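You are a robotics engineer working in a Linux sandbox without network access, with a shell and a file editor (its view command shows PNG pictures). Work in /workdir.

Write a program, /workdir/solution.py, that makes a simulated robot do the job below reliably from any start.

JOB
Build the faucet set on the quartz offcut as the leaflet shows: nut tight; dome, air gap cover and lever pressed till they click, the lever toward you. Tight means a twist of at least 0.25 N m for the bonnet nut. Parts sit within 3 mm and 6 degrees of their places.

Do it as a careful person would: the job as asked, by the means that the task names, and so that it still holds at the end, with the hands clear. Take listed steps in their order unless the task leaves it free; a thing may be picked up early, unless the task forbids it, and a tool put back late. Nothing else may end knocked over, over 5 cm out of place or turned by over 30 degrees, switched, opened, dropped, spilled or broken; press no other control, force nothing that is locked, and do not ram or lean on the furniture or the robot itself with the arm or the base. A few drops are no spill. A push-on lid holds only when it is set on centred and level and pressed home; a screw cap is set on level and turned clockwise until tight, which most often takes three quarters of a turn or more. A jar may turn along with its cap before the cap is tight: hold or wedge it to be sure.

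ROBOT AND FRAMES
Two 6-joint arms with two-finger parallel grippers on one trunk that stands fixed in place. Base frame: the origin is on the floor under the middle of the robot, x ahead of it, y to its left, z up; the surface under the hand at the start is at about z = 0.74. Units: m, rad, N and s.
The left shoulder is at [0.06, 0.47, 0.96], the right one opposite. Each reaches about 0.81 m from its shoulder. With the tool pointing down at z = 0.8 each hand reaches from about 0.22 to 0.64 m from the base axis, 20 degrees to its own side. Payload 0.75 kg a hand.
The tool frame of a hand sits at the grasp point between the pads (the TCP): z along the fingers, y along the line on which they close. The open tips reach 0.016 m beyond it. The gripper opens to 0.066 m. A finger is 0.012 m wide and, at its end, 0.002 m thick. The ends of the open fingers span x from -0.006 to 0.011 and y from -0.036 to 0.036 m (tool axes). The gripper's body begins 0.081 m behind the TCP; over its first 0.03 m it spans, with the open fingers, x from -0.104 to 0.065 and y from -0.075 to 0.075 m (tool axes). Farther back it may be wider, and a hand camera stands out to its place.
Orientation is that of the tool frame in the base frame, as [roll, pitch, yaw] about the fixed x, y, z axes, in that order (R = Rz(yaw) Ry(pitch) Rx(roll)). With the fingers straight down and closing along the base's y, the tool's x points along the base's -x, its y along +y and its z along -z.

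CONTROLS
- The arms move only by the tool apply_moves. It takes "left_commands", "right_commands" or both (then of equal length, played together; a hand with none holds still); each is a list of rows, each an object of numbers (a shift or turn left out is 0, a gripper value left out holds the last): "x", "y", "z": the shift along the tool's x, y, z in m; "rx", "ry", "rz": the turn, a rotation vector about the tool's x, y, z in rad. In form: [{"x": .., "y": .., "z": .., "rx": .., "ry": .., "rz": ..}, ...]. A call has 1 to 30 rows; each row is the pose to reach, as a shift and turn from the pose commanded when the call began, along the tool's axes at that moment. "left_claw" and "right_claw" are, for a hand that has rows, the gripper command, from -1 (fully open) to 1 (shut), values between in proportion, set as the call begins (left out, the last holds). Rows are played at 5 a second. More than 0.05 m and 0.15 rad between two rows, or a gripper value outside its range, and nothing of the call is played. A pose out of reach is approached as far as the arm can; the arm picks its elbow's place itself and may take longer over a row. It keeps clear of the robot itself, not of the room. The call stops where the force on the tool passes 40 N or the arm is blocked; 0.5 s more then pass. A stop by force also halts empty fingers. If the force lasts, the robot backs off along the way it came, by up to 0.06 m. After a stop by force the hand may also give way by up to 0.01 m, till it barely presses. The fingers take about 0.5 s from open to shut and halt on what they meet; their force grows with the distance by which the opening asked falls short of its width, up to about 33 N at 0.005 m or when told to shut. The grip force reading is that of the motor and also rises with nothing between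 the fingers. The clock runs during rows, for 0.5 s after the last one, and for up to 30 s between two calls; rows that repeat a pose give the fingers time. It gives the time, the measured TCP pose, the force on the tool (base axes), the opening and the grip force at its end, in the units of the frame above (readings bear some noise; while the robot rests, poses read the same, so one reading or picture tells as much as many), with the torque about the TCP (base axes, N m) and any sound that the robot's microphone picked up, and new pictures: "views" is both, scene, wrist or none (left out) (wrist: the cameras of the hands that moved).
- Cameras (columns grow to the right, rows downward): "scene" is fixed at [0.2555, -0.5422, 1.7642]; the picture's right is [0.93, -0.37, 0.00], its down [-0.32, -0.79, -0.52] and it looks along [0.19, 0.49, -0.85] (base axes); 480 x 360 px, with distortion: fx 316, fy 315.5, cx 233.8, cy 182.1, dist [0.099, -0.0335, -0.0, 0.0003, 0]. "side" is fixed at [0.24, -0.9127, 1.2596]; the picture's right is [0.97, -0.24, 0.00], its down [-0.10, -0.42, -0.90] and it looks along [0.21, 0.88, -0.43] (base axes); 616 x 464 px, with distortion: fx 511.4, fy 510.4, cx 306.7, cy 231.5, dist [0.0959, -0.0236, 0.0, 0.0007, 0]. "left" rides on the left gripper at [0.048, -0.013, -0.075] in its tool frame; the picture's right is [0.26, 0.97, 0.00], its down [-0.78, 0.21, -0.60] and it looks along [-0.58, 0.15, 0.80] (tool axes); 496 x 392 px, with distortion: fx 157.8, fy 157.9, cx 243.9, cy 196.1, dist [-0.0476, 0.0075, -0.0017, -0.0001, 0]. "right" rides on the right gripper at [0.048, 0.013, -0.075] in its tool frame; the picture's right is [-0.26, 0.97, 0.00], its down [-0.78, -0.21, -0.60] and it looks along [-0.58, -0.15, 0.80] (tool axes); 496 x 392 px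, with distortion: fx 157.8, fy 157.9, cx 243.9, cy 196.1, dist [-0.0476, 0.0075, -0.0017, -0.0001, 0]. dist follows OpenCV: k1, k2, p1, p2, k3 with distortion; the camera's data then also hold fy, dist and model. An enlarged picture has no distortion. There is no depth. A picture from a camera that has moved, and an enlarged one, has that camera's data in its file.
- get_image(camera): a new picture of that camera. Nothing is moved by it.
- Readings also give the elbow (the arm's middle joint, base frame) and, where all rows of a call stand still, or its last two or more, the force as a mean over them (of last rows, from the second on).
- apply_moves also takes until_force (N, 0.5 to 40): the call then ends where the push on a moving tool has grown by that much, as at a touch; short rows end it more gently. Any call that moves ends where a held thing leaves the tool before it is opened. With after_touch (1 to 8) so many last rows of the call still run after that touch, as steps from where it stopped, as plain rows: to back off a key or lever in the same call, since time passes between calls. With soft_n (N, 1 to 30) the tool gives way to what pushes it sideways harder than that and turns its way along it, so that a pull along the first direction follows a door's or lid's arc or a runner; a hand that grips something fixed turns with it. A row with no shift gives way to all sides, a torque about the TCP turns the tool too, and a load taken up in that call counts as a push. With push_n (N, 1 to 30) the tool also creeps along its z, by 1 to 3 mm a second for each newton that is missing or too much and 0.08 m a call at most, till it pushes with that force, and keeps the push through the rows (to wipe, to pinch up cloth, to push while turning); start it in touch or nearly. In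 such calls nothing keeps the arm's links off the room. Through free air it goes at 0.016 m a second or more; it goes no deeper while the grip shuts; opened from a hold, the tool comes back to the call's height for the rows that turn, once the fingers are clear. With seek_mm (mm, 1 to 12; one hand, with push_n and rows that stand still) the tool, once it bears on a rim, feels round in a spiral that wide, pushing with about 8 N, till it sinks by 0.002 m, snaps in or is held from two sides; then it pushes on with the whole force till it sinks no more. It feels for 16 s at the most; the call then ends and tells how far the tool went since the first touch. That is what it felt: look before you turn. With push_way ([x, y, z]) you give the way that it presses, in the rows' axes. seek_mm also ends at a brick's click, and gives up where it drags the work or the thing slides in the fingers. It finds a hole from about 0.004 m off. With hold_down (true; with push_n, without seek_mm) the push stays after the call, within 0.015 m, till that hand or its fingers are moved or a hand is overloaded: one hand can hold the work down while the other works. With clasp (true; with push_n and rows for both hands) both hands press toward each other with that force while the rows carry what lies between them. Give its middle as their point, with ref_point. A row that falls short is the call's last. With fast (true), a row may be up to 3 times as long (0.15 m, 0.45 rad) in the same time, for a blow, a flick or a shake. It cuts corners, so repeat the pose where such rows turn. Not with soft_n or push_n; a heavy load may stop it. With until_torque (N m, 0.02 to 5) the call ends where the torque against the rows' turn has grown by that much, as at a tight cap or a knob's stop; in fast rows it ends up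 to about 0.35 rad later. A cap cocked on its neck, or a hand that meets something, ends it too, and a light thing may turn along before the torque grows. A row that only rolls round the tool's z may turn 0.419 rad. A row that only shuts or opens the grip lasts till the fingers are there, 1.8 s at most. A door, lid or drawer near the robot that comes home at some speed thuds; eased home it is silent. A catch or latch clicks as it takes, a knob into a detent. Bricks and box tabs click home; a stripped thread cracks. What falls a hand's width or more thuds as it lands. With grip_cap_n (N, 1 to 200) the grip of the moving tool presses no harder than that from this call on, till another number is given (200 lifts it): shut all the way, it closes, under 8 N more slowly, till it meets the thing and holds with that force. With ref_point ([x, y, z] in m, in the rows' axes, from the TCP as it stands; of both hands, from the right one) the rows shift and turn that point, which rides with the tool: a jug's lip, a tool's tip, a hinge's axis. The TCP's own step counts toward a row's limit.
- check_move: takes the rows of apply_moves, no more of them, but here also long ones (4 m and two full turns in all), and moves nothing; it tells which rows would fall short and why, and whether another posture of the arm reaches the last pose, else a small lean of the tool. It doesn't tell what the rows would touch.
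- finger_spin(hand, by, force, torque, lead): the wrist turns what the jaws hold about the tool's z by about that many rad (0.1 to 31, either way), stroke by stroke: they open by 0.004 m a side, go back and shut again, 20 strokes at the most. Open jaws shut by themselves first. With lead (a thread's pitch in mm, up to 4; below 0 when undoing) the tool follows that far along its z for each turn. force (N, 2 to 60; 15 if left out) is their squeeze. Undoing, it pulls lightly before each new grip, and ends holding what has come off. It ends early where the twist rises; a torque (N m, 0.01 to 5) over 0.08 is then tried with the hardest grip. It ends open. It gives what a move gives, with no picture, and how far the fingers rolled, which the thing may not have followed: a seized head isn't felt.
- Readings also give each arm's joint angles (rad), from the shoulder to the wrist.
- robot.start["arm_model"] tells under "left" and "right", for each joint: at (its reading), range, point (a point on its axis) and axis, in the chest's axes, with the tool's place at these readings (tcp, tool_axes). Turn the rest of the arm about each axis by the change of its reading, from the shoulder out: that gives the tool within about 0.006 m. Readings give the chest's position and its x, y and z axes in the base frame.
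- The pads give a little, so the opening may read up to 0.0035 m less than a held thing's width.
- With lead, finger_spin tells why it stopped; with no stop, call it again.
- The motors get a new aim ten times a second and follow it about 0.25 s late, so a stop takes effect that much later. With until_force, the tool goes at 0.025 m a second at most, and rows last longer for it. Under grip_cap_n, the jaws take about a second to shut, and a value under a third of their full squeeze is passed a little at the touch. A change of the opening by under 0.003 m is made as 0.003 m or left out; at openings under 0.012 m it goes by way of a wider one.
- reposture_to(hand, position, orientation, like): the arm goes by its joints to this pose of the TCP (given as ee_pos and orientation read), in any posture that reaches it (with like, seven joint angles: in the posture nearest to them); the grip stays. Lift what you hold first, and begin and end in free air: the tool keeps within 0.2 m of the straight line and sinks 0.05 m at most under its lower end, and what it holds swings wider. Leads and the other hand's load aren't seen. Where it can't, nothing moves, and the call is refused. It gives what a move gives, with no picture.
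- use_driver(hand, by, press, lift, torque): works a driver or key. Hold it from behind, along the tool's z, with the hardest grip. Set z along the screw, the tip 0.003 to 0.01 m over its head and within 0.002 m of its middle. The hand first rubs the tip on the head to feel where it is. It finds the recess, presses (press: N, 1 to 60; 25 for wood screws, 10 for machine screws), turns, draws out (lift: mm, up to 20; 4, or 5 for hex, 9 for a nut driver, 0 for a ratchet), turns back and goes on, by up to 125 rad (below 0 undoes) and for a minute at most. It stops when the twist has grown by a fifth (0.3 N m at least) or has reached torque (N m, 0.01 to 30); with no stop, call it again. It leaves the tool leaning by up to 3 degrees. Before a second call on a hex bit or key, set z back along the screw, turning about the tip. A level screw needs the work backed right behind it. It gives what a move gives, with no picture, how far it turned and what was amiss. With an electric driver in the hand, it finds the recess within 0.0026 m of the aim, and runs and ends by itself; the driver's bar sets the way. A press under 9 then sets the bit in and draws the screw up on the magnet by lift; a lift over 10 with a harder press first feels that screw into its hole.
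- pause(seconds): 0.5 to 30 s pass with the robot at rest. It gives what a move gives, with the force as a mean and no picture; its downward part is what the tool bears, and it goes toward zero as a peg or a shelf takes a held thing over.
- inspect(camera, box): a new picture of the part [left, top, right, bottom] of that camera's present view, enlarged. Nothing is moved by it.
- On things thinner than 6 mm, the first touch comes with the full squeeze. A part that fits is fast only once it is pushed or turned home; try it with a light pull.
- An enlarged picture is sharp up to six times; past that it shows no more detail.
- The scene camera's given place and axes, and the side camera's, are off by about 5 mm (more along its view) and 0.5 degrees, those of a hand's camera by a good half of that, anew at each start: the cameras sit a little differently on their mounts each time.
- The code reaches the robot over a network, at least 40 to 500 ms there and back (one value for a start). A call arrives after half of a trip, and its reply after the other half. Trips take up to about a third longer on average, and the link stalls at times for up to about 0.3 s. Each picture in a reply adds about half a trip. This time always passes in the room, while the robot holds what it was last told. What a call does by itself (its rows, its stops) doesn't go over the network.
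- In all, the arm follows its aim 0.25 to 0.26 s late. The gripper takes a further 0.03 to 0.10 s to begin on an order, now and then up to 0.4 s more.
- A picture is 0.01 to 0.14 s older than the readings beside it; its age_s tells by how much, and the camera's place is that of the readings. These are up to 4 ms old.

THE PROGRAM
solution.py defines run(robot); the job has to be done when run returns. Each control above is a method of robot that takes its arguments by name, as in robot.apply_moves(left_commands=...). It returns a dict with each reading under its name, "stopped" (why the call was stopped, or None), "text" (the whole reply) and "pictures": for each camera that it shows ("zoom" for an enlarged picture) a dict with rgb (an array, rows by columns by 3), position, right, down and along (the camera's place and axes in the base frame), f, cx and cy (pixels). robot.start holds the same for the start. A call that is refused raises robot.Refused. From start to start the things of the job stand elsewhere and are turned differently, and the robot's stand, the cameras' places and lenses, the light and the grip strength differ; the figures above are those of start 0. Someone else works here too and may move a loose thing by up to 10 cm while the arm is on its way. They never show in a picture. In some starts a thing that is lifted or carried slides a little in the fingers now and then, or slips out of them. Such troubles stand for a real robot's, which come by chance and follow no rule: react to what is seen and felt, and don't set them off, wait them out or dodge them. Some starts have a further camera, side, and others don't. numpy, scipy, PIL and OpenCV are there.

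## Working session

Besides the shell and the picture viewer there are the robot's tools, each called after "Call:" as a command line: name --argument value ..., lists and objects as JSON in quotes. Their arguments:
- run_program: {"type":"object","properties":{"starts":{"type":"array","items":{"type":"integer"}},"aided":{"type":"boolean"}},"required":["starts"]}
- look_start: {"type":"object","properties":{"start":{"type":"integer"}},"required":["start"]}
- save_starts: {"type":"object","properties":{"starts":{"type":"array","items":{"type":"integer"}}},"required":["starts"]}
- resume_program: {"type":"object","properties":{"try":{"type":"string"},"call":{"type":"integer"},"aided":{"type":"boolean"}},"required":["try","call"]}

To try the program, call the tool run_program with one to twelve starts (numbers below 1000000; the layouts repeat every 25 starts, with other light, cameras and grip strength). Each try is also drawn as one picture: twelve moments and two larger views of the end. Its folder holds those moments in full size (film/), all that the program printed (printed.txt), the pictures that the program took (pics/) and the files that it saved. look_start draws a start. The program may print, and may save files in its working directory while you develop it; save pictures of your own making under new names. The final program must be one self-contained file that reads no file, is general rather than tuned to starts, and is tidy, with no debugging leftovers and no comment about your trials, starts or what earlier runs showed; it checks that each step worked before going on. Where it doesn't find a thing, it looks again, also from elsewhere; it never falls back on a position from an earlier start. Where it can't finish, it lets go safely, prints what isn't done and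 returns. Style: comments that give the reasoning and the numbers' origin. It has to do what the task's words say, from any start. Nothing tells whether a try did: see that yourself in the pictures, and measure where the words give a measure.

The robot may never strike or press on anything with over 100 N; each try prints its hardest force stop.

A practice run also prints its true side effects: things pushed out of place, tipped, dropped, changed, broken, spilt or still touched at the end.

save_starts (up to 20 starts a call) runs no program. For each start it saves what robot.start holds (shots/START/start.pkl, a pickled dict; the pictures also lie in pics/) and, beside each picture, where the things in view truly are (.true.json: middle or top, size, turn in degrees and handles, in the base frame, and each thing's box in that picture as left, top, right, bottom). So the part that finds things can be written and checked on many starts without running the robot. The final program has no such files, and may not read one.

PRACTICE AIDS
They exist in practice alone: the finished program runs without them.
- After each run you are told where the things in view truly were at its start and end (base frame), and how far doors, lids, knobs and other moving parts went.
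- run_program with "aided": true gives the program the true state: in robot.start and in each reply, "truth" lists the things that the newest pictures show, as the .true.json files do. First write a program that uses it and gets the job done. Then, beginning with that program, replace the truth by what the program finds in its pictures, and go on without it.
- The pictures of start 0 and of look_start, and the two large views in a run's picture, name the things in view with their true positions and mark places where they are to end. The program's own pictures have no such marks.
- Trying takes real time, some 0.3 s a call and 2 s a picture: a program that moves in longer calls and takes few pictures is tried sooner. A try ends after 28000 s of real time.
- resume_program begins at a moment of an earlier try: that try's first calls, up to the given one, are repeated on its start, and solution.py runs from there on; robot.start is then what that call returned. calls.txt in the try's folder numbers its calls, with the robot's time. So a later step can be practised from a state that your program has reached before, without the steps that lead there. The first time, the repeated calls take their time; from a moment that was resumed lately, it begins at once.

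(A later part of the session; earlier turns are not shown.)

```bash
cd /workdir; cat src/c_models.py src/d_vision.py
```

```text
# ----------------------------------------------------------------------------
# The kit, in mm, as measured in enlarged pictures. A part's frame has its
# origin on the axis at the bottom, z up, and its front (tube, key, handle,
# nozzle) toward -x: the way it stands in the finished set.
# ----------------------------------------------------------------------------

FINE = 1.5 * MM

BASE_RING = Shape(Turned("chrome", [(21.9, 0, 0.7), (29, 0, 0.7), (29, 5), (26.8, 9.8, 1), (21.9, 9.8, 1)], step=FINE))
BEARING_RING = Shape(Turned("white", [(21.9, 0, 1), (27, 0, 1), (27, 3.2, 0.3), (26.2, 4), (22.9, 4, 0.3),
                                      (21.9, 3, 1)], step=FINE))
SPOUT = Shape(Turned("chrome", [(22, 0, 0.5), (27, 0, 1), (27, 48, 1), (22, 48, 1)]),
              rod("chrome", 10, (-25, 0, 20.4), (-167, 0, 73)), rod("chrome", 10, (-164, 0, 75), (-180, 0, 64)),
              Turned("chrome", [(0, 44.7), (11, 44.7, 1), (11, 64, 0.5), (0, 64)], at=(-180, 0, 0)))
CARTRIDGE = Shape(Turned("blue", [(0, 0), (15.9, 0, 0.5), (17.35, 1.5), (17.35, 35.3, 0.7), (15.4, 36.6, 0.3),
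                                  (12.45, 36.6, 0.7), (12.45, 53.7, 0.7), (10.5, 55.2, 0.3), (0, 55.2)], step=FINE),
                  block("white", (-4.4, 4.4), (-4.4, 4.4), (55.2, 73), step=FINE),
                  Hull("red", [(x, side * y, z) for x in (-20.5, -17) for side in (1, -1)
                               for y, z in ((0.8, 12), (2.6, 16), (2.6, 24.5))], step=FINE))
NUT = Shape(Turned("brass", [(22, 0, 1), (26.35, 0, 1), (26.35, 24, 1), (13, 24, 1), (13, 20, 0.5), (22, 20)],
                   step=FINE))
DOME = Shape(Turned("chrome", [(22, 0, 1), (26.2, 0, 1), (26.2, 8), (24.1, 11.5), (21, 13.2), (13.2, 14.2, 1),
                               (13.2, 0, 0.3)], step=FINE))
LEVER = Shape(Turned("chrome", [(0, 0), (19.5, 0, 1), (19.5, 19), (16, 24.6, 1), (0, 24.6)]),
              Hull("chrome", [(x, y, z - d) for x, z in ((-17, 21.2), (-97, 34)) for y in (-8.1, 8.1) for d in (0, 6)]))
COVER = Shape(Turned("chrome", [(0, 44), (20.1, 44), (20.1, 0), (22.5, 0, 1), (22.5, 46), (20.1, 52, 1), (0, 52)]),
              Turned("dark", [(0, 43), (19.5, 43), (19.5, 0, 1), (20, 0), (20, 44), (0, 44)]))
PUMP = Shape(Turned("white", [(0, 0), (3.1, 0), (5.6, 2.5), (5.6, 44.5), (0, 44.5)], step=FINE),
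             Turned("chrome", [(0, 44.5), (12.9, 44.5, 1), (12.9, 59, 1), (5.1, 59, 0.7), (5.1, 75, 0.7),
                               (12.9, 75, 1), (12.9, 88), (11.4, 89.5, 1), (0, 89.5)], step=FINE),
             rod("chrome", 3.5, (-12, 0, 84), (-60, 0, 82)), rod("chrome", 3.3, (-59, 0, 83), (-66, 0, 74)))

# The slab with what is fixed to it: the faucet body, the air gap's stub and
# the soap flange. The origin is on the body's axis in the slab's top face.
SIDE = 95
SLAB = Shape(block("quartz", (-60, 60), (-140, 140), (-30, 0), step=4 * MM),
             Turned("brass", [(0, 0), (21.1, 0, 1), (21.1, 17.9, 1), (21.1, 20.1, 1), (21.1, 46.9, 1), (21.1, 49.1, 1),
                              (21.1, 74.5), (19.6, 76, 0.7), (19, 76, 0.7), (17.8, 74.8, 0.5), (17.8, 51), (0, 51)]),
             Turned("white", [(0, 0), (24, 0, 1), (24, 3, 0.5), (18.6, 3, 1), (18.6, 39, 0.5), (15.5, 42, 0.3),
                              (0, 42)], at=(0, SIDE, 0)),
             Turned("chrome", [(0, 0), (19.4, 0, 1), (19.4, 14, 1), (8.7, 14, 1), (6, 11.5, 1), (6, 1), (0, 1)],
                    at=(0, -SIDE, 0)))


def peg(x, y, radius, height):
    return Turned("wood", [(0, -55), (radius, -55, 0.5), (radius, height - 55, 1), (0, height - 55)], (x, y, 0),
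                  step=3 * MM)


# The kit board under the slab, with its stands, in the slab's frame.
BOARD_X, BOARD_Y, BOARD_TOP, TABLE_TOP, TABLE_EDGE = (-150, 170), (-440, 440), -55.5, -67.5, -290
BOARD = Shape(block("wood", BOARD_X, BOARD_Y, (TABLE_TOP, BOARD_TOP), step=8 * MM))
STANDS = Shape(peg(70, 215, 20.5, 33), peg(70, 395, 11.5, 44), peg(120, -215, 16, 5), peg(120, -215, 5, 18),
               peg(120, -300, 16, 43), *(peg(-75, y, r, h) for y in (215, 300, 385) for r, h in ((24, 7), (20, 11))))
# The A3 leaflet leans back on its easel behind the board, farther left or
# right from one job to the next; this takes in both, with room to spare.
LEAFLET = Shape(Hull("white", [(x, y, z) for x, z in ((188, -67), (340, 200), (400, -67)) for y in (-220, 220)],
                     step=8 * MM))


# ----------------------------------------------------------------------------
# The gripper, in mm along the tool's axes, from the task's figures and from
# pictures that one hand took of the other
# ----------------------------------------------------------------------------

WIDEST = 0.066
# Cuts through a finger: z, the span in x, and the span in y beyond half the opening.
FINGER_CUTS = [(16, (-1.3, 8.4), (0.2, 1.9)), (-20, (-13.6, 16.5), (3.3, 15.6)), (-36, (-24, 20), (4, 22)),
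               (-52, (-33, 30), (5, 26)), (-75, (-26, 21), (6, 25))]
PAD = np.array([3.5, 0, 8]) * MM       # the middle of a fingertip's solid end
PINCH = np.array([5, 0, 13]) * MM      # where the tapered fingers bear on a part


@lru_cache(maxsize=64)
def fingers(opening_mm, cuts=len(FINGER_CUTS)):
    return Shape(*(Hull("black", [(x, side * (opening_mm / 2 + y), z) for z, xs, ys in pair for x in xs for y in ys],
                        crease=0, step=(1 if cuts == 2 else 6) * MM)
                   for side in (1, -1) for pair in zip(FINGER_CUTS, FINGER_CUTS[1:cuts])))


TIPS = Shape(*fingers(round(WIDEST / MM), 2).solids)
TIPS.edges = TIPS.edges[TIPS.edges[:, 2] > -17 * MM]        # without the cut where the model ends


@lru_cache(maxsize=2)
def palm(camera_side):
    """The rail, the wrist, the hand camera on its stalk and the bracket opposite."""
    coarse = dict(step=10 * MM)
    return Shape(block("black", (-30, 20), (-75, 75), (-105, -75), **coarse),
                 block("black", (-34, 30), (-35, 35), (-215, -105), **coarse),
                 block("black", (20, 65), (-2 * camera_side, 32 * camera_side), (-96, -68), **coarse),
                 block("black", (-125, -30), (-26, 26), (-148, -92), **coarse))
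# ----------------------------------------------------------------------------
# Pictures, and fitting a solid's edges to them
# ----------------------------------------------------------------------------

def sample(image, pixels):
    """The image's values at pixels (..., 2), interpolated."""
    flat = pixels.reshape(-1, 2).astype(np.float32)
    padded = np.vstack([flat, np.zeros((-len(flat) % 512 or 512, 2), np.float32)]).reshape(-1, 512, 2)
    values = cv2.remap(image, padded, None, cv2.INTER_LINEAR, borderMode=cv2.BORDER_REPLICATE)
    return values.reshape(-1, *image.shape[2:])[:len(flat)].reshape(pixels.shape[:-1] + image.shape[2:])


def ramp(x, low, high):
    return np.clip((x - low) / (high - low), 0, 1)


def mirrors_wood(normals, rays):
    """Where chrome shows the table or the furniture; elsewhere it shows the grey room."""
    return rays[..., 2] - 2 * np.sum(rays * normals, -1) * normals[..., 2] < 0.35


class Camera:
    """An undistorted camera. Its pose has x to the right, y down and z along
    the view; `scene` lists what may hide other things."""

    def __init__(self, T, f, centre, size):
        self.T, self.f, self.centre, self.size, self.scene = T, f, np.array(centre), np.array(size), []

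    @property
    def eye(self):
        return self.T[:3, 3]

    def project(self, points):
        local = (points - self.eye) @ self.T[:3, :3]
        return self.centre + self.f * local[..., :2] / np.maximum(local[..., 2:], 1e-4)

    def rays(self, pixels):
        flat = (pixels - self.centre) / self.f
        return np.concatenate([flat, np.ones_like(flat[..., :1])], -1) @ self.T[:3, :3].T

    def at_height(self, pixels, z):
        """The points at the height z that show at these pixels."""
        rays = self.rays(pixels)
        return self.eye + rays * ((z - self.eye[2]) / np.minimum(rays[..., 2], -0.05))[..., None]

    def inside(self, pixels, border=2):
        return np.all((pixels > border) & (pixels < self.size - 1 - border), -1)

    def seen(self, shape, T, points, outward):
        # Lifted off their own surface, so that this can't hide them.
        lifted = points + 0.2 * MM * outward + 0.5 * MM * unit(self.eye - points)
        return unhidden(self.eye, lifted, [(shape, T)] + self.scene)

    def contour(self, shape, T, limit=500):
        """The shape's visible edges: points, pixels, unit normals in the
        picture (outward on the outline), weights and rows in shape.edges."""
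        E = shape.edges
        to_eye = (self.eye - T[:3, 3]) @ T[:3, :3] - E[:, :3]
        front_a, front_b = (np.einsum("ij,ij->i", to_eye, E[:, k:k + 3]) > 0 for k in (6, 9))
        weight = np.where(front_a != front_b, np.maximum(E[:, 12], 0.7), E[:, 12] * front_a)
        rows = np.flatnonzero(weight > 0)
        rows = rows[self.inside(self.project(apply(T, E[rows, :3])))]
        rows = rows[::1 + len(rows) // (2 * limit)]
        outward = unit(E[rows, 6:9] + E[rows, 9:12]) @ T[:3, :3].T
        points = apply(T, E[rows, :3])
        clear = self.seen(shape, T, points, outward)
        rows, points, outward = rows[clear], points[clear], outward[clear]
        pixels = self.project(points)
        along = unit(self.project(points + 1e-4 * E[rows, 3:6] @ T[:3, :3].T) - pixels)
        normals = along[:, ::-1] * [1, -1]
        flipped = np.einsum("ij,ij->i", normals, self.project(points + 1e-4 * outward) - pixels) < 0
        return points, pixels, np.where(flipped[:, None], -normals, normals), weight[rows], rows

    def surface(self, shape, T):
        """The visible rows of shape.skin, placed at T, and the area that each shows the camera."""
        skin = transformed(shape.skin, T)
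        facing = np.einsum("ij,ij->i", unit(self.eye - skin[:, :3]), skin[:, 3:6])
        rows = np.flatnonzero((facing > 0.15) & self.inside(self.project(skin[:, :3])))
        rows = rows[self.seen(shape, T, skin[rows, :3], skin[rows, 3:6])]
        return rows, skin[rows], facing[rows] * skin[rows, 6]


class Picture(Camera):
    """An enlarged (hence undistorted) picture."""

    def __init__(self, data):
        axes = Rotation.from_matrix(np.column_stack([data["right"], data["down"], data["along"]])).as_matrix()
        super().__init__(pose(data["position"], axes), data["f"], (data["cx"], data["cy"]), data["rgb"].shape[1::-1])
        self.rgb = data["rgb"]
        # Ratios make contrast independent of the exposure. Shadows change only
        # the first of the three tones, so the two colour tones count for more.
        smooth = cv2.GaussianBlur(data["rgb"].astype(np.float32), (0, 0), 1.1) + 12
        mix = np.float32([[1 / 3, 1 / 3, 1 / 3], [1, 0, -1], [-0.5, 1, -0.5]])
        level = cv2.GaussianBlur(smooth, (0, 0), 5)
        self.dx, self.dy = (cv2.Sobel(smooth, cv2.CV_32F, i, 1 - i, scale=1 / 8) / level @ mix.T * np.float32([1, 1.5, 1.5])
                            for i in (1, 0))
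        # Colours are taken relative to the wood, which cancels the camera's cast.
        # From there grey lies at -0.28 in warmth, brass at 0.55 and blue at -1.1.
        tones = np.log(smooth) @ mix.T
        wood = tones[(tones[..., 0] > 4) & (tones[..., 1] > 0.14) & (tones[..., 1] < 0.6)]
        light, warm, green = np.moveaxis(tones - np.float32(np.median(wood, 0) if len(wood) > 2000 else [0, 0.3, 0.06]), -1, 0)
        grey = ramp(-warm, 0.08, 0.2) * ramp(warm, -0.7, -0.5) * ramp(np.abs(green + 0.04), 0.14, 0.08)
        # White plastic is brighter than the wood beside it, in the same shade; chrome only where it glints.
        wooden = ramp(np.abs(warm), 0.15, 0.08) + 1e-3
        white = grey * ramp(light - cv2.blur(light * wooden, (31, 31)) / cv2.blur(wooden, (31, 31)), 0, 0.15)
        self.colours = np.array([grey - 0.3 * white, 0.4 * grey + 0.6 * white,
                                 ramp(warm, 0.22, 0.36) * ramp(green, 0.05, 0.1),
                                 ramp(-warm, 0.5, 0.7) * ramp(green, -0.26, -0.18),
                                 ramp(-green, 0.15, 0.3) * ramp(warm, -0.35, -0.1), ramp(-light, 0.6, 1)], np.float16)
        self.free = np.ones(light.shape, bool)

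    def claim(self, scene):
        """Sets aside the pixels that known things cover, so that nothing else is seen in them."""
        coarse = np.stack(np.meshgrid(*(np.arange(0.5, n, 2) for n in self.size)), -1)
        free = unhidden(self.eye, self.eye + 2 * self.rays(coarse.reshape(-1, 2)), scene).reshape(coarse.shape[:2])
        self.free &= cv2.resize(cv2.erode(free.astype(np.uint8), None), tuple(self.size.tolist())) > 0
        self.colours *= self.free

    def colouring(self, shape, T):
        """The visible area of each colour, and how much of it shows that colour."""
        rows, skin, facing = self.surface(shape, T)
        facing[shape.chrome[rows] & mirrors_wood(skin[:, 3:6], unit(skin[:, :3] - self.eye))] = 0
        u, v = self.project(skin[:, :3]).round().astype(int).T
        found = self.colours[shape.colours[rows], v, u]
        return np.array([np.bincount(shape.colours[rows], weights, DARK + 1) for weights in (facing, facing * found)], float)

    def edges_across(self, pixels, normals, reach):
        """Along each normal, the offsets of the edges that run square to it,
        and their strengths from 0 to 1."""
        offsets = np.arange(-reach - 1, reach + 2)
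        at = pixels[:, None] + offsets[:, None] * normals[:, None]
        dx, dy = sample(self.dx, at), sample(self.dy, at)
        nx, ny = normals[:, 0, None, None], normals[:, 1, None, None]
        across, along = norm(dx * nx + dy * ny), norm(dy * nx - dx * ny)
        before, here, after = across[:, :-2], across[:, 1:-1], across[:, 2:]
        peak = (here >= before) & (here > after) & self.inside(at[:, 1:-1], 1)
        # Grain gives about 0.005 a pixel, chrome's side against the board 0.02.
        square = np.maximum(here - 2 * along[:, 1:-1], 0)
        strength = peak * square / (here + 0.02)
        fraction = 0.5 * (before - after) / np.minimum(before - 2 * here + after, -1e-9)
        keep = np.argsort(-strength, 1)[:, :6]
        return (np.take_along_axis(offsets[1:-1] + np.clip(fraction, -0.5, 0.5), keep, 1),
                np.take_along_axis(strength, keep, 1))

    def motion(self, points, normals, pivot):
        """Pixels along the normals for a small shift and turn about the pivot."""
        local = (points - self.eye) @ self.T[:3, :3]
        g = np.column_stack([normals, -np.einsum("ij,ij->i", normals, local[:, :2]) / local[:, 2]])
        g = (g * self.f / local[:, 2:]) @ self.T[:3, :3].T
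        return np.hstack([g, np.cross(points - pivot, g)])

    def support(self, shape, T, width=1.5):
        """How much of the shape's contour lies on edges (0 to 1), and how many
        samples of it are in sight."""
        _, pixels, normals, weight, _ = self.contour(shape, T)
        if len(pixels) < 8:
            return 0.0, len(pixels)
        offsets, strength = self.edges_across(pixels, normals, int(3 * width))
        found = (strength * np.exp(-0.5 * (offsets / width) ** 2)).max(1)
        return float(found @ weight / weight.sum()), len(pixels)

    def align(self, shape, T, reach):
        """T, shifted across the view by up to so many pixels to put its contour on edges."""
        _, pixels, normals, weight, _ = self.contour(shape, T, 150)
        if not len(pixels):
            return T
        shifts = np.mgrid[-reach:reach + 1:2, -reach:reach + 1:2].reshape(2, -1).T
        at = pixels + shifts[:, None]
        dx, dy = (sample(cv2.GaussianBlur(d, (0, 0), 1.5), at) for d in (self.dx, self.dy))
        nx, ny = normals[:, :1], normals[:, 1:]
        across, along = norm(dx * nx + dy * ny), norm(dy * nx - dx * ny)
        best = shifts[np.argmax(((across - along) / (across + along + 0.015) * self.inside(at)) @ weight)]
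        return moved(T, self.T[:3, :2] @ best * ((apply(T, shape.middle) - self.eye) @ self.T[:3, 2]) / self.f)


def doubt(shift, turn):
    """Information matrix for standard deviations (a number or one an axis)."""
    return np.diag(1 / np.r_[np.broadcast_to(shift, 3), np.broadcast_to(turn, 3)] ** 2)


def doubt_about(frame, T, shift, turn):
    """Like doubt, for the pose T, but with shifts and turns taken in another frame."""
    lever = np.eye(6)
    lever[:3, 3:] = np.cross(np.eye(3), frame[:3, 3] - T[:3, 3]).T
    lever = np.kron(np.eye(2), frame[:3, :3].T) @ lever
    return lever.T @ doubt(shift, turn) @ lever


def fit(pictures, shape, T, prior, widths=(8, 4, 2, 1.2), expected=None):
    """Moves the pose T till the shape's contours lie on the pictures' edges.

    Each contour point is drawn to the edges near it, within a width (pixels)
    that shrinks round by round; the prior ties the pose to the expected one.
    Returns the pose and its information matrix.
    """
    expected = T if expected is None else expected
    information = prior
    for width in widths:
        parts = []
        for picture in pictures:
            points, pixels, normals, weight, _ = picture.contour(shape, T)
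            if len(points):
                # Neighbouring samples share their errors: a picture counts as 60 of them.
                parts.append((picture.motion(points, normals, T[:3, 3]), weight * min(1, 60 / weight.sum()),
                              *picture.edges_across(pixels, normals, int(2.5 * width) + 2)))
        if not parts:
            break
        J, weight, offsets, strength = (np.concatenate(column) for column in zip(*parts))
        away, step = difference(T, expected), np.zeros(6)
        for w in np.linspace(width, max(0.55 * width, 1.0), 6):
            pull = strength ** 2 * np.exp(-0.5 * ((offsets - (J @ step)[:, None]) / w) ** 2)
            total = pull.sum(1)
            trust = weight * total / (total + 0.12) / (0.5 * w) ** 2
            information = prior + J.T @ (trust[:, None] * J)
            step = np.linalg.solve(information, J.T @ (trust * (pull * offsets).sum(1) / (total + 1e-9)) - prior @ away)
        T = moved(T, step[:3], step[3:])
    return T, information
```

```bash
cd /workdir; cat src/e_arm.py src/f_parts.py
```

```text
# ----------------------------------------------------------------------------
# An arm's kinematics, in a frame at its shoulder. The joints are waist,
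# shoulder, elbow, forearm roll, wrist pitch and tool roll, with the right
# arm's signs for both arms.
# ----------------------------------------------------------------------------

# From robot.start["arm_model"]: the upper arm runs 0.3 m with a 0.06 m crank.
UPPER, CRANK, FOREARM, HAND = np.hypot(0.3, 0.06), np.arctan2(0.06, 0.3), 0.3, 0.1997
# Joint stiffness (N m a rad), from the lag and the force read in pressing on the table.
STIFFNESS = np.array([43.0, 265, 227, 78, 37, 10.4])
PARKED = np.array([0, -0.45, 1.95, 0, 1.5, 0])      # straight ahead, drawn in, fingers down


def links(q):
    """For joint angles (..., 6): the joints' points and axes, and the tool's pose."""
    waist = spin(Z, q[..., 0])
    fore = waist @ spin(Y, q[..., 1] + q[..., 2])
    rolled = fore @ spin(Z, q[..., 3])
    hand = rolled @ spin(Y, q[..., 4]) @ spin(Z, q[..., 5])
    elbow = UPPER * (waist @ spin(Y, q[..., 1] + CRANK))[..., 2]
    wrist = elbow + FOREARM * fore[..., 2]
    points = [0 * elbow, 0 * elbow, elbow, wrist, wrist, wrist]
    axes = [waist[..., 2], waist[..., 1], waist[..., 1], fore[..., 2], rolled[..., 1], hand[..., 2]]
    return np.stack(points, -2), np.stack(axes, -2), pose(wrist + HAND * hand[..., 2], hand)


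def angles(T):
    """Joint angles for tool poses (..., 4, 4), elbow up and wrist bent down."""
    wrist = T[..., :3, 3] - HAND * T[..., :3, 2]
    bend = np.arccos(np.clip((norm(wrist) ** 2 - UPPER ** 2 - FOREARM ** 2) / (2 * UPPER * FOREARM), -1, 1))
    lean = np.arctan2(norm(wrist[..., :2]), wrist[..., 2]) - np.arctan2(
        FOREARM * np.sin(bend), UPPER + FOREARM * np.cos(bend))
    M = (spin(Z, bearing(wrist)) @ spin(Y, lean + bend)).swapaxes(-1, -2) @ T[..., :3, :3]
    return np.stack([bearing(wrist), lean - CRANK, bend + CRANK, bearing(M[..., 2]),
                     np.arccos(np.clip(M[..., 2, 2], -1, 1)), np.arctan2(M[..., 2, 1], -M[..., 2, 0])], -1)


def pointing(azimuth, tilt, roll=0.0):
    """The tool's axes with the fingers leaning from straight down toward an azimuth."""
    return spin(Z, azimuth) @ spin(Y, np.pi - np.asarray(tilt)) @ spin(Z, roll)


def leverage(q):
    """Each joint's torque (N m) from the arm's weight, taken as 0.8 kg at the
    elbow, at the wrist and in the middle of the hand."""
    points, axes, T = links(q)
    wrist = points[..., 3, :]
    torque = np.zeros(q.shape)
    for place, joints in (points[..., 2, :], 2), (wrist, 3), ((wrist + T[..., :3, 3]) / 2, 5):
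        torque[..., :joints] += np.sum(axes * np.cross(place[..., None, :] - points, -7.85 * Z), -1)[..., :joints]
    return torque


def awkwardness(q):
    """A cost for postures: nothing in the easy range, endless out of bounds.

    The bounds keep 0.1 rad inside the joints' ranges, and away from the
    stretched elbow and the straight wrist, where the arm moves erratically.
    """
    low, easy_low = np.array([[-1.6, -1.2, 0.68, -2.6, 0.22, -2.95], [-1.4, -0.9, 1.05, -1.2, 0.55, -2.5]])
    high, easy_high = np.array([[1.6, 1.12, 2.75, 2.6, 2.09, 2.95], [1.4, 0.95, 2.4, 1.2, 1.85, 2.5]])
    excess = np.maximum(np.maximum((easy_low - q) / (easy_low - low), (q - easy_high) / (high - easy_high)), 0)
    return np.where(excess.max(-1) > 1, np.inf, (excess ** 2).sum(-1))


# ----------------------------------------------------------------------------
# An arm. All poses outside this class are in the slab's frame.
# ----------------------------------------------------------------------------

class Arm:
    """One arm, moved by its joint angles.

    Two kinds of error are taken out here. The readings are off the truth by
    what `terms` holds, which is found from pictures of the slab and of the
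    fingertips. And each joint lags behind its aim, by an amount that depends
    on the way it last moved.
    """

    # The terms: the shoulder's place and turn; offsets of the five joints after
    # the waist; sag of four joints (rad a N m); the camera's shift and turn on
    # its mount. Their spreads follow the task's figures for these errors.
    SPREAD = np.r_[0.1, 0.1, 0.01, 0.004, 0.004, 0.2, 0.008, 0.008, 0.045, 0.045, 0.045,
                   0.0005, 0.0012, 0.003, 0.005, [0.003] * 3, [0.005] * 3]

    def __init__(self, robot, side):
        self.robot, self.side = robot, side
        start = robot.start
        self.root = pose(np.add(start["chest position"], start["arm_model"][side]["point"][1]))
        self.lens = start["pictures"][side]
        self.take(start)
        self.mount = inverse(self.root @ self.read) @ Picture(self.lens).T
        self.palm = palm(np.sign(self.mount[1, 3]))
        self.aim, self.spring, self.grip = self.read, np.zeros(6), WIDEST
        self.sightings, self.tips = [], None
        self.assume(np.eye(4))

    def take(self, reply):
        self.reply = reply
        self.read = inverse(self.root) @ pose(
            reply[self.side + "_ee_pos"], Rotation.from_euler("xyz", reply[self.side + "_orientation"]).as_matrix())
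        self.q, self.width = angles(self.read), reply[self.side + "_width"]

    # Calibration

    def assume(self, slab):
        """Starts the calibration from a rough pose of the slab in the base frame."""
        self.expected = np.r_[difference(inverse(slab) @ self.root, np.eye(4)), np.zeros(15)]
        self.terms, self.sightings = self.expected, []
        self.covariance = np.diag(self.SPREAD ** 2)

    @property
    def base(self):
        return pose(self.terms[:3], rot(self.terms[3:6]))

    @staticmethod
    def slack(q, terms):
        """True joint angles less those read."""
        return np.r_[0, terms[6:11]] + np.r_[0, terms[11:15], 0] * leverage(q)

    def tool(self, q=None, terms=None):
        """Where the tool truly is at these readings."""
        q, terms = self.q if q is None else q, self.terms if terms is None else terms
        return pose(terms[:3], rot(terms[3:6])) @ links(q + self.slack(q, terms))[2]

    def seat(self, terms):
        """The camera in the tool's frame."""
        return moved(self.mount, terms[15:18], terms[18:])

    def camera(self, q=None):
        return self.tool(q) @ self.seat(self.terms)

    def joints(self, T):
        """The readings at which the tool truly is at T."""
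        true = angles(inverse(self.base) @ T)
        return true - self.slack(true - self.slack(true, self.terms), self.terms)

    def learn(self, picture, T, information, tips=False):
        """Adds a fitted pose of the slab (or of the fingertips) and solves for the terms anew."""
        # What the terms leave unexplained: about 0.4 mm and 0.1 degrees at the camera.
        lever = np.eye(6)
        lever[:3, 3:] = np.cross(np.eye(3), T[:3, 3] - picture.eye).T
        covariance = np.linalg.inv(information) + lever @ np.linalg.inv(doubt(0.4 * MM, 0.002)) @ lever.T
        sighting = picture.q, inverse(picture.T) @ T, np.linalg.cholesky(np.linalg.inv(covariance)).T
        if tips:
            self.tips = sighting
        else:
            self.sightings.append(sighting)

        def misfits(terms):
            rows = [self.tips[2] @ difference(self.seat(terms) @ self.tips[1], np.eye(4))]
            if self.sightings:
                q, seen, scale = map(np.array, zip(*self.sightings))
                slab = self.tool(q, terms) @ self.seat(terms) @ seen
                rows.extend((scale @ np.hstack([slab[:, :3, 3], rotvec(slab)])[..., None])[..., 0])
            return np.array(rows)

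        prior = np.diag(self.SPREAD ** -2.0)
        for robust in False, False, True, True:
            misfit = misfits(self.terms)
            J = np.array([(misfits(self.terms + 1e-6 * e) - misfit).ravel() / 1e-6 for e in np.eye(21)]).T
            # A picture that was fitted wrongly loses its say.
            weight = np.repeat(1 / (1 + robust * (norm(misfit) / 4) ** 4), 6)
            self.covariance = np.linalg.inv(prior + J.T @ (weight[:, None] * J))
            self.terms = self.terms - self.covariance @ (J.T @ (weight * misfit.ravel())
                                                         + prior @ (self.terms - self.expected))

    # Moving

    @staticmethod
    def lag(q, way):
        """Aim less reading for joints that have just moved the given way (rad):
        friction and uncompensated weight, measured over moves in free air."""
        torque = leverage(q)
        half = np.array([0.003, 0.007, 0.010, 0.004, 0.0045, 0.007]) + np.abs(torque) * [0, 0.0005, 0, 0, 0, 0]
        return way * half - torque * [0, 0.0021, 0.002, 0, 0.003, 0]

    def synchronise(self):
        """Makes the commanded pose, from which all rows count, a known one."""
        self.aim, self.spring = self.read, np.zeros(6)
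        T = self.root @ self.aim
        self.take(self.robot.reposture_to(hand=self.side, position=T[:3, 3].tolist(),
                                          orientation=Rotation.from_matrix(T[:3, :3]).as_euler("xyz").tolist()))

    def play(self, aims, opening=None, **options):
        """Plays commanded tool poses as rows. Returns why it stopped, or None."""
        if opening is not None:
            self.grip = opening
            options[self.side + "_claw"] = float(np.clip(1 - 2 * opening / WIDEST, -1, 1))
        for first in range(0, len(aims), 30):
            batch = aims[first:first + 30]
            rows = inverse(self.aim) @ batch
            options[self.side + "_commands"] = [dict(zip(("x", "y", "z", "rx", "ry", "rz"), row)) for row in
                                                np.hstack([rows[:, :3, 3], rotvec(rows)]).tolist()]
            self.take(self.robot.apply_moves(**options))
            # After a stop the robot takes the measured pose for the commanded one.
            self.aim = batch[-1]
            if self.reply["stopped"]:
                self.aim, self.spring = self.read, np.zeros(6)
                break
        return self.reply["stopped"]

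    def follow(self, corners, speed=0.2, force=(0, 0, 0), rest=0, **options):
        """Goes through the given readings, along straight lines in joint space.

        The joints are springs: aiming past a pose by just their deflections
        gives the tool a chosen force there (N) without tipping it.
        """
        q, aim = self.q, angles(self.aim)
        # More than twice the friction is a push on something, which isn't to build up.
        lag, path = np.clip(aim - q - self.spring, self.lag(q, -2), self.lag(q, 2)), []
        for corner in corners:
            step = corner - q
            way = np.sign(step)
            # A joint that already pulls harder than expected keeps its pull over
            # a small step; one that hardly has to move isn't reversed.
            gap = self.lag(corner, way) - lag
            lag = lag + gap * np.clip(np.abs(step) / np.where(gap * way > 0, 0.0015, 0.04), 0, 1)
            self.spring = self.deflection(corner, force)
            goal = corner + lag + self.spring
            probe = links(np.linspace(aim, goal, 9))[2]
            turns = norm(rotvec(inverse(probe[:-1]) @ probe[1:]))
            # Five rows a second; a row may turn 0.15 rad.
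            count = 8 * max(norm(np.diff(probe[:, :3, 3], axis=0)).max() * 5 / speed, turns.max() / min(0.13, speed))
            path.extend(np.linspace(aim, goal, 1 + max(1, int(np.ceil(count))))[1:])
            q, aim = corner, goal
        return self.play(links(np.array(path + [aim] * rest))[2], **options)

    def deflection(self, q, force):
        points, axes, T = links(q)
        return np.cross(axes, apply(T, PAD) - points) @ (force @ self.base[:3, :3]) / STIFFNESS

    def line(self, T):
        """Readings along the straight way from here to T, a centimetre or 6 degrees apart."""
        here = self.tool()
        way = difference(T, here)
        steps = np.linspace(0, 1, 2 + int(max(norm(way[:3]) / 0.01, norm(way[3:]) / 0.1)))[1:, None]
        return self.joints(moved(here, steps * way[:3], steps * way[3:]))

    def settle(self, T, within=1 * MM, tries=5):
        """Repeats a move till the tool is at T; upright, twice the error is allowed."""
        for _ in range(tries):
            if norm(difference(T, self.tool()) * [1, 1, 0.5, 0.05, 0.05, 0.05]) < within:
                return True
            self.follow([self.joints(T)], speed=0.04, rest=1)
        return False

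    def set_grip(self, opening, rows=3, **options):
        self.play(np.array([self.aim] * rows), opening, **options)

    # Seeing

    def look(self, point, radius):
        """An enlarged picture round a point, posed by the calibration."""
        x = apply(inverse(self.camera()), point)
        flat = x[:2] / max(x[2], 0.01)
        k1, k2 = self.lens["dist"][:2]
        square = min(flat @ flat, 4)
        size = np.array(self.lens["rgb"].shape[1::-1])
        middle = flat * (1 + k1 * square + k2 * square ** 2) * self.lens["f"] + [self.lens["cx"], self.lens["cy"]]
        # Past six times there is no more detail.
        half = size * np.clip(radius / norm(x) * (1 + square) ** 0.75 * self.lens["f"] / size[1], 1 / 12, 1 / 2)
        middle = np.clip(middle, half, size - half)
        box = np.r_[middle - half, middle + half].round().astype(int).tolist()
        picture = Picture(self.robot.inspect(camera=self.side, box=box)["pictures"]["zoom"])
        # The joints creep on at rest, so the picture's own place is the latest reading.
        self.read = pose((inverse(self.root) @ picture.T @ inverse(self.mount))[:3, 3], self.read[:3, :3])
        picture.q = self.q = angles(self.read)
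        picture.T = self.camera()
        picture.scene = [(fingers(round(self.width / MM)), self.tool())]
        return picture


# ----------------------------------------------------------------------------
# The parts: where they go and how they can be held
# ----------------------------------------------------------------------------

YAWS = np.arange(-165, 181, 15) * DEG
TILTS = np.array([-45, -30, -15, 0, 12, 22, 30, 37, 44, 51, 58, 70, 90, 110]) * DEG


def floor(points):
    """The height of the board or the table under each point."""
    x, y = points[..., 0] / MM, points[..., 1] / MM
    on_board = (x > BOARD_X[0]) & (x < BOARD_X[1]) & (y > BOARD_Y[0]) & (y < BOARD_Y[1])
    return np.where(on_board, BOARD_TOP, TABLE_TOP) * MM


def raised(T, height):
    return moved(T, np.asarray(height)[..., None] * Z)


class Part:
    """A loose part. Lengths are given in mm.

    seat: its origin's place in the finished set.
    entry, clear: the heights of its origin at which it meets what it fits on,
        and at which it passes over everything there.
    holds: bands that the fingers can close on, as (height, radius, how far the
        fingertips may reach below the part's bottom).
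    """

    def __init__(self, name, shape, seat, entry, holds, clear=None, facing=None, press=4, weight=0, centre=(0, 0, 0)):
        self.name, self.shape, self.facing, self.press = name, shape, facing, press
        self.seat, self.entry, self.clear = pose(np.array(seat) * MM), entry * MM, (clear or entry) * MM
        self.weight, self.centre = weight, np.array(centre) * MM
        self.T, self.mounted = None, False

        grasps = []
        for height, radius, under in holds:
            for tilt in TILTS:
                # The grip's middle lies between the fingertip's lowest corner
                # and the pad's middle, as far up as the room below allows.
                corner = np.array([np.interp(tilt, [-0.1, 0.1], FINGER_CUTS[0][1]), 0, FINGER_CUTS[0][0]]) * MM
                depth = (corner - PAD) @ [np.sin(tilt), 0, np.cos(tilt)]
                share = min(1, (height + under) * MM / max(depth, 1e-6))
                pad = corner + share * (PAD - corner)
                for yaw in YAWS:
                    R = pointing(yaw, tilt)
                    G = pose(height * MM * Z - R @ pad, R)
                    opening = min(round(2 * radius) + 16, round(WIDEST / MM))
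                    # Neither open nor shut may the fingers touch another bit of the part.
                    rest = shape.cloud[(norm(shape.cloud[:, :2]) > (radius + 0.8) * MM)]
                    room = min(gap(fingers(w).solids + palm(1).solids + palm(-1).solids, G, rest, 6 * MM)
                               for w in (round(2 * radius), opening))
                    if room > 1.5 * MM:
                        cost = max(0, 1 - room / (6 * MM)) + 0.6 * (1 - share) + 0.4 * (tilt < 0)
                        grasps.append((G, pad, 2 * radius * MM, opening * MM, max(0, share * depth - height * MM), cost))
        self.grasps, self.pads, self.widths, self.openings, self.unders, self.costs = map(np.array, zip(*grasps))

    @property
    def middle(self):
        return apply(self.T, self.shape.middle)

    @property
    def lift(self):
        """How far it has to rise to be off any stand that it may be on."""
        return 0.05 if self.shape is SPOUT else 0.03

    def rest(self):
        """The way it stands or lies by itself on a flat top: poses over the origin."""
        turns = {SPOUT: [rot(-15.2 * DEG * Y)], PUMP: [rot(side * 98 * DEG * X) for side in (1, -1)]}
        poses = [pose(R=R) for R in turns.get(self.shape, [np.eye(3)])]
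        return [moved(T, -np.r_[apply(T, self.shape.middle)[:2], apply(T, self.shape.hull)[:, 2].min()]) for T in poses]


def kit():
    """The parts in the leaflet's order."""
    thin = [(2, 27, 4), (2, 27, 0)]
    return [
        Part("base ring", BASE_RING, (0, 0, 0), 76, [(4, 29, 3), (4, 29, -0.5)]),
        Part("lower bearing ring", BEARING_RING, (0, 0, 9.8), 76, thin),
        Part("spout", SPOUT, (0, 0, 13.8), 76, [(45, 27, 0)], facing="swivels", press=15, weight=2, centre=(-60, 0, 38)),
        Part("upper bearing ring", BEARING_RING, (0, 0, 61.8), 76, thin),
        Part("cartridge", CARTRIDGE, (0, 0, 51), 76, [(49, 12.45, 0), (28, 17.35, 0)], facing="keyed", press=12,
             weight=0.4, centre=(0, 0, 28)),
        Part("nut", NUT, (0, 0, 74), 86, [(16, 26.35, 0)], clear=124),
        Part("dome", DOME, (0, 0, 90.5), 106, [(6, 26.2, -1)], clear=124, press=20),
        Part("lever", LEVER, (0, 0, 105), 124, [(16, 19.5, -2)], facing="keyed", press=20, weight=0.8, centre=(-18, 0, 17)),
        Part("air gap cover", COVER, (0, SIDE, 3), 42, [(40, 22.5, 0), (30, 22.5, 0)], press=20, weight=0.5,
             centre=(0, 0, 30)),
        Part("soap pump", PUMP, (0, -SIDE, -30.5), 14, [(84, 12.9, 0), (55, 12.9, 0)], facing="swivels", press=10,
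             weight=0.5, centre=(-3, 0, 62))]
```

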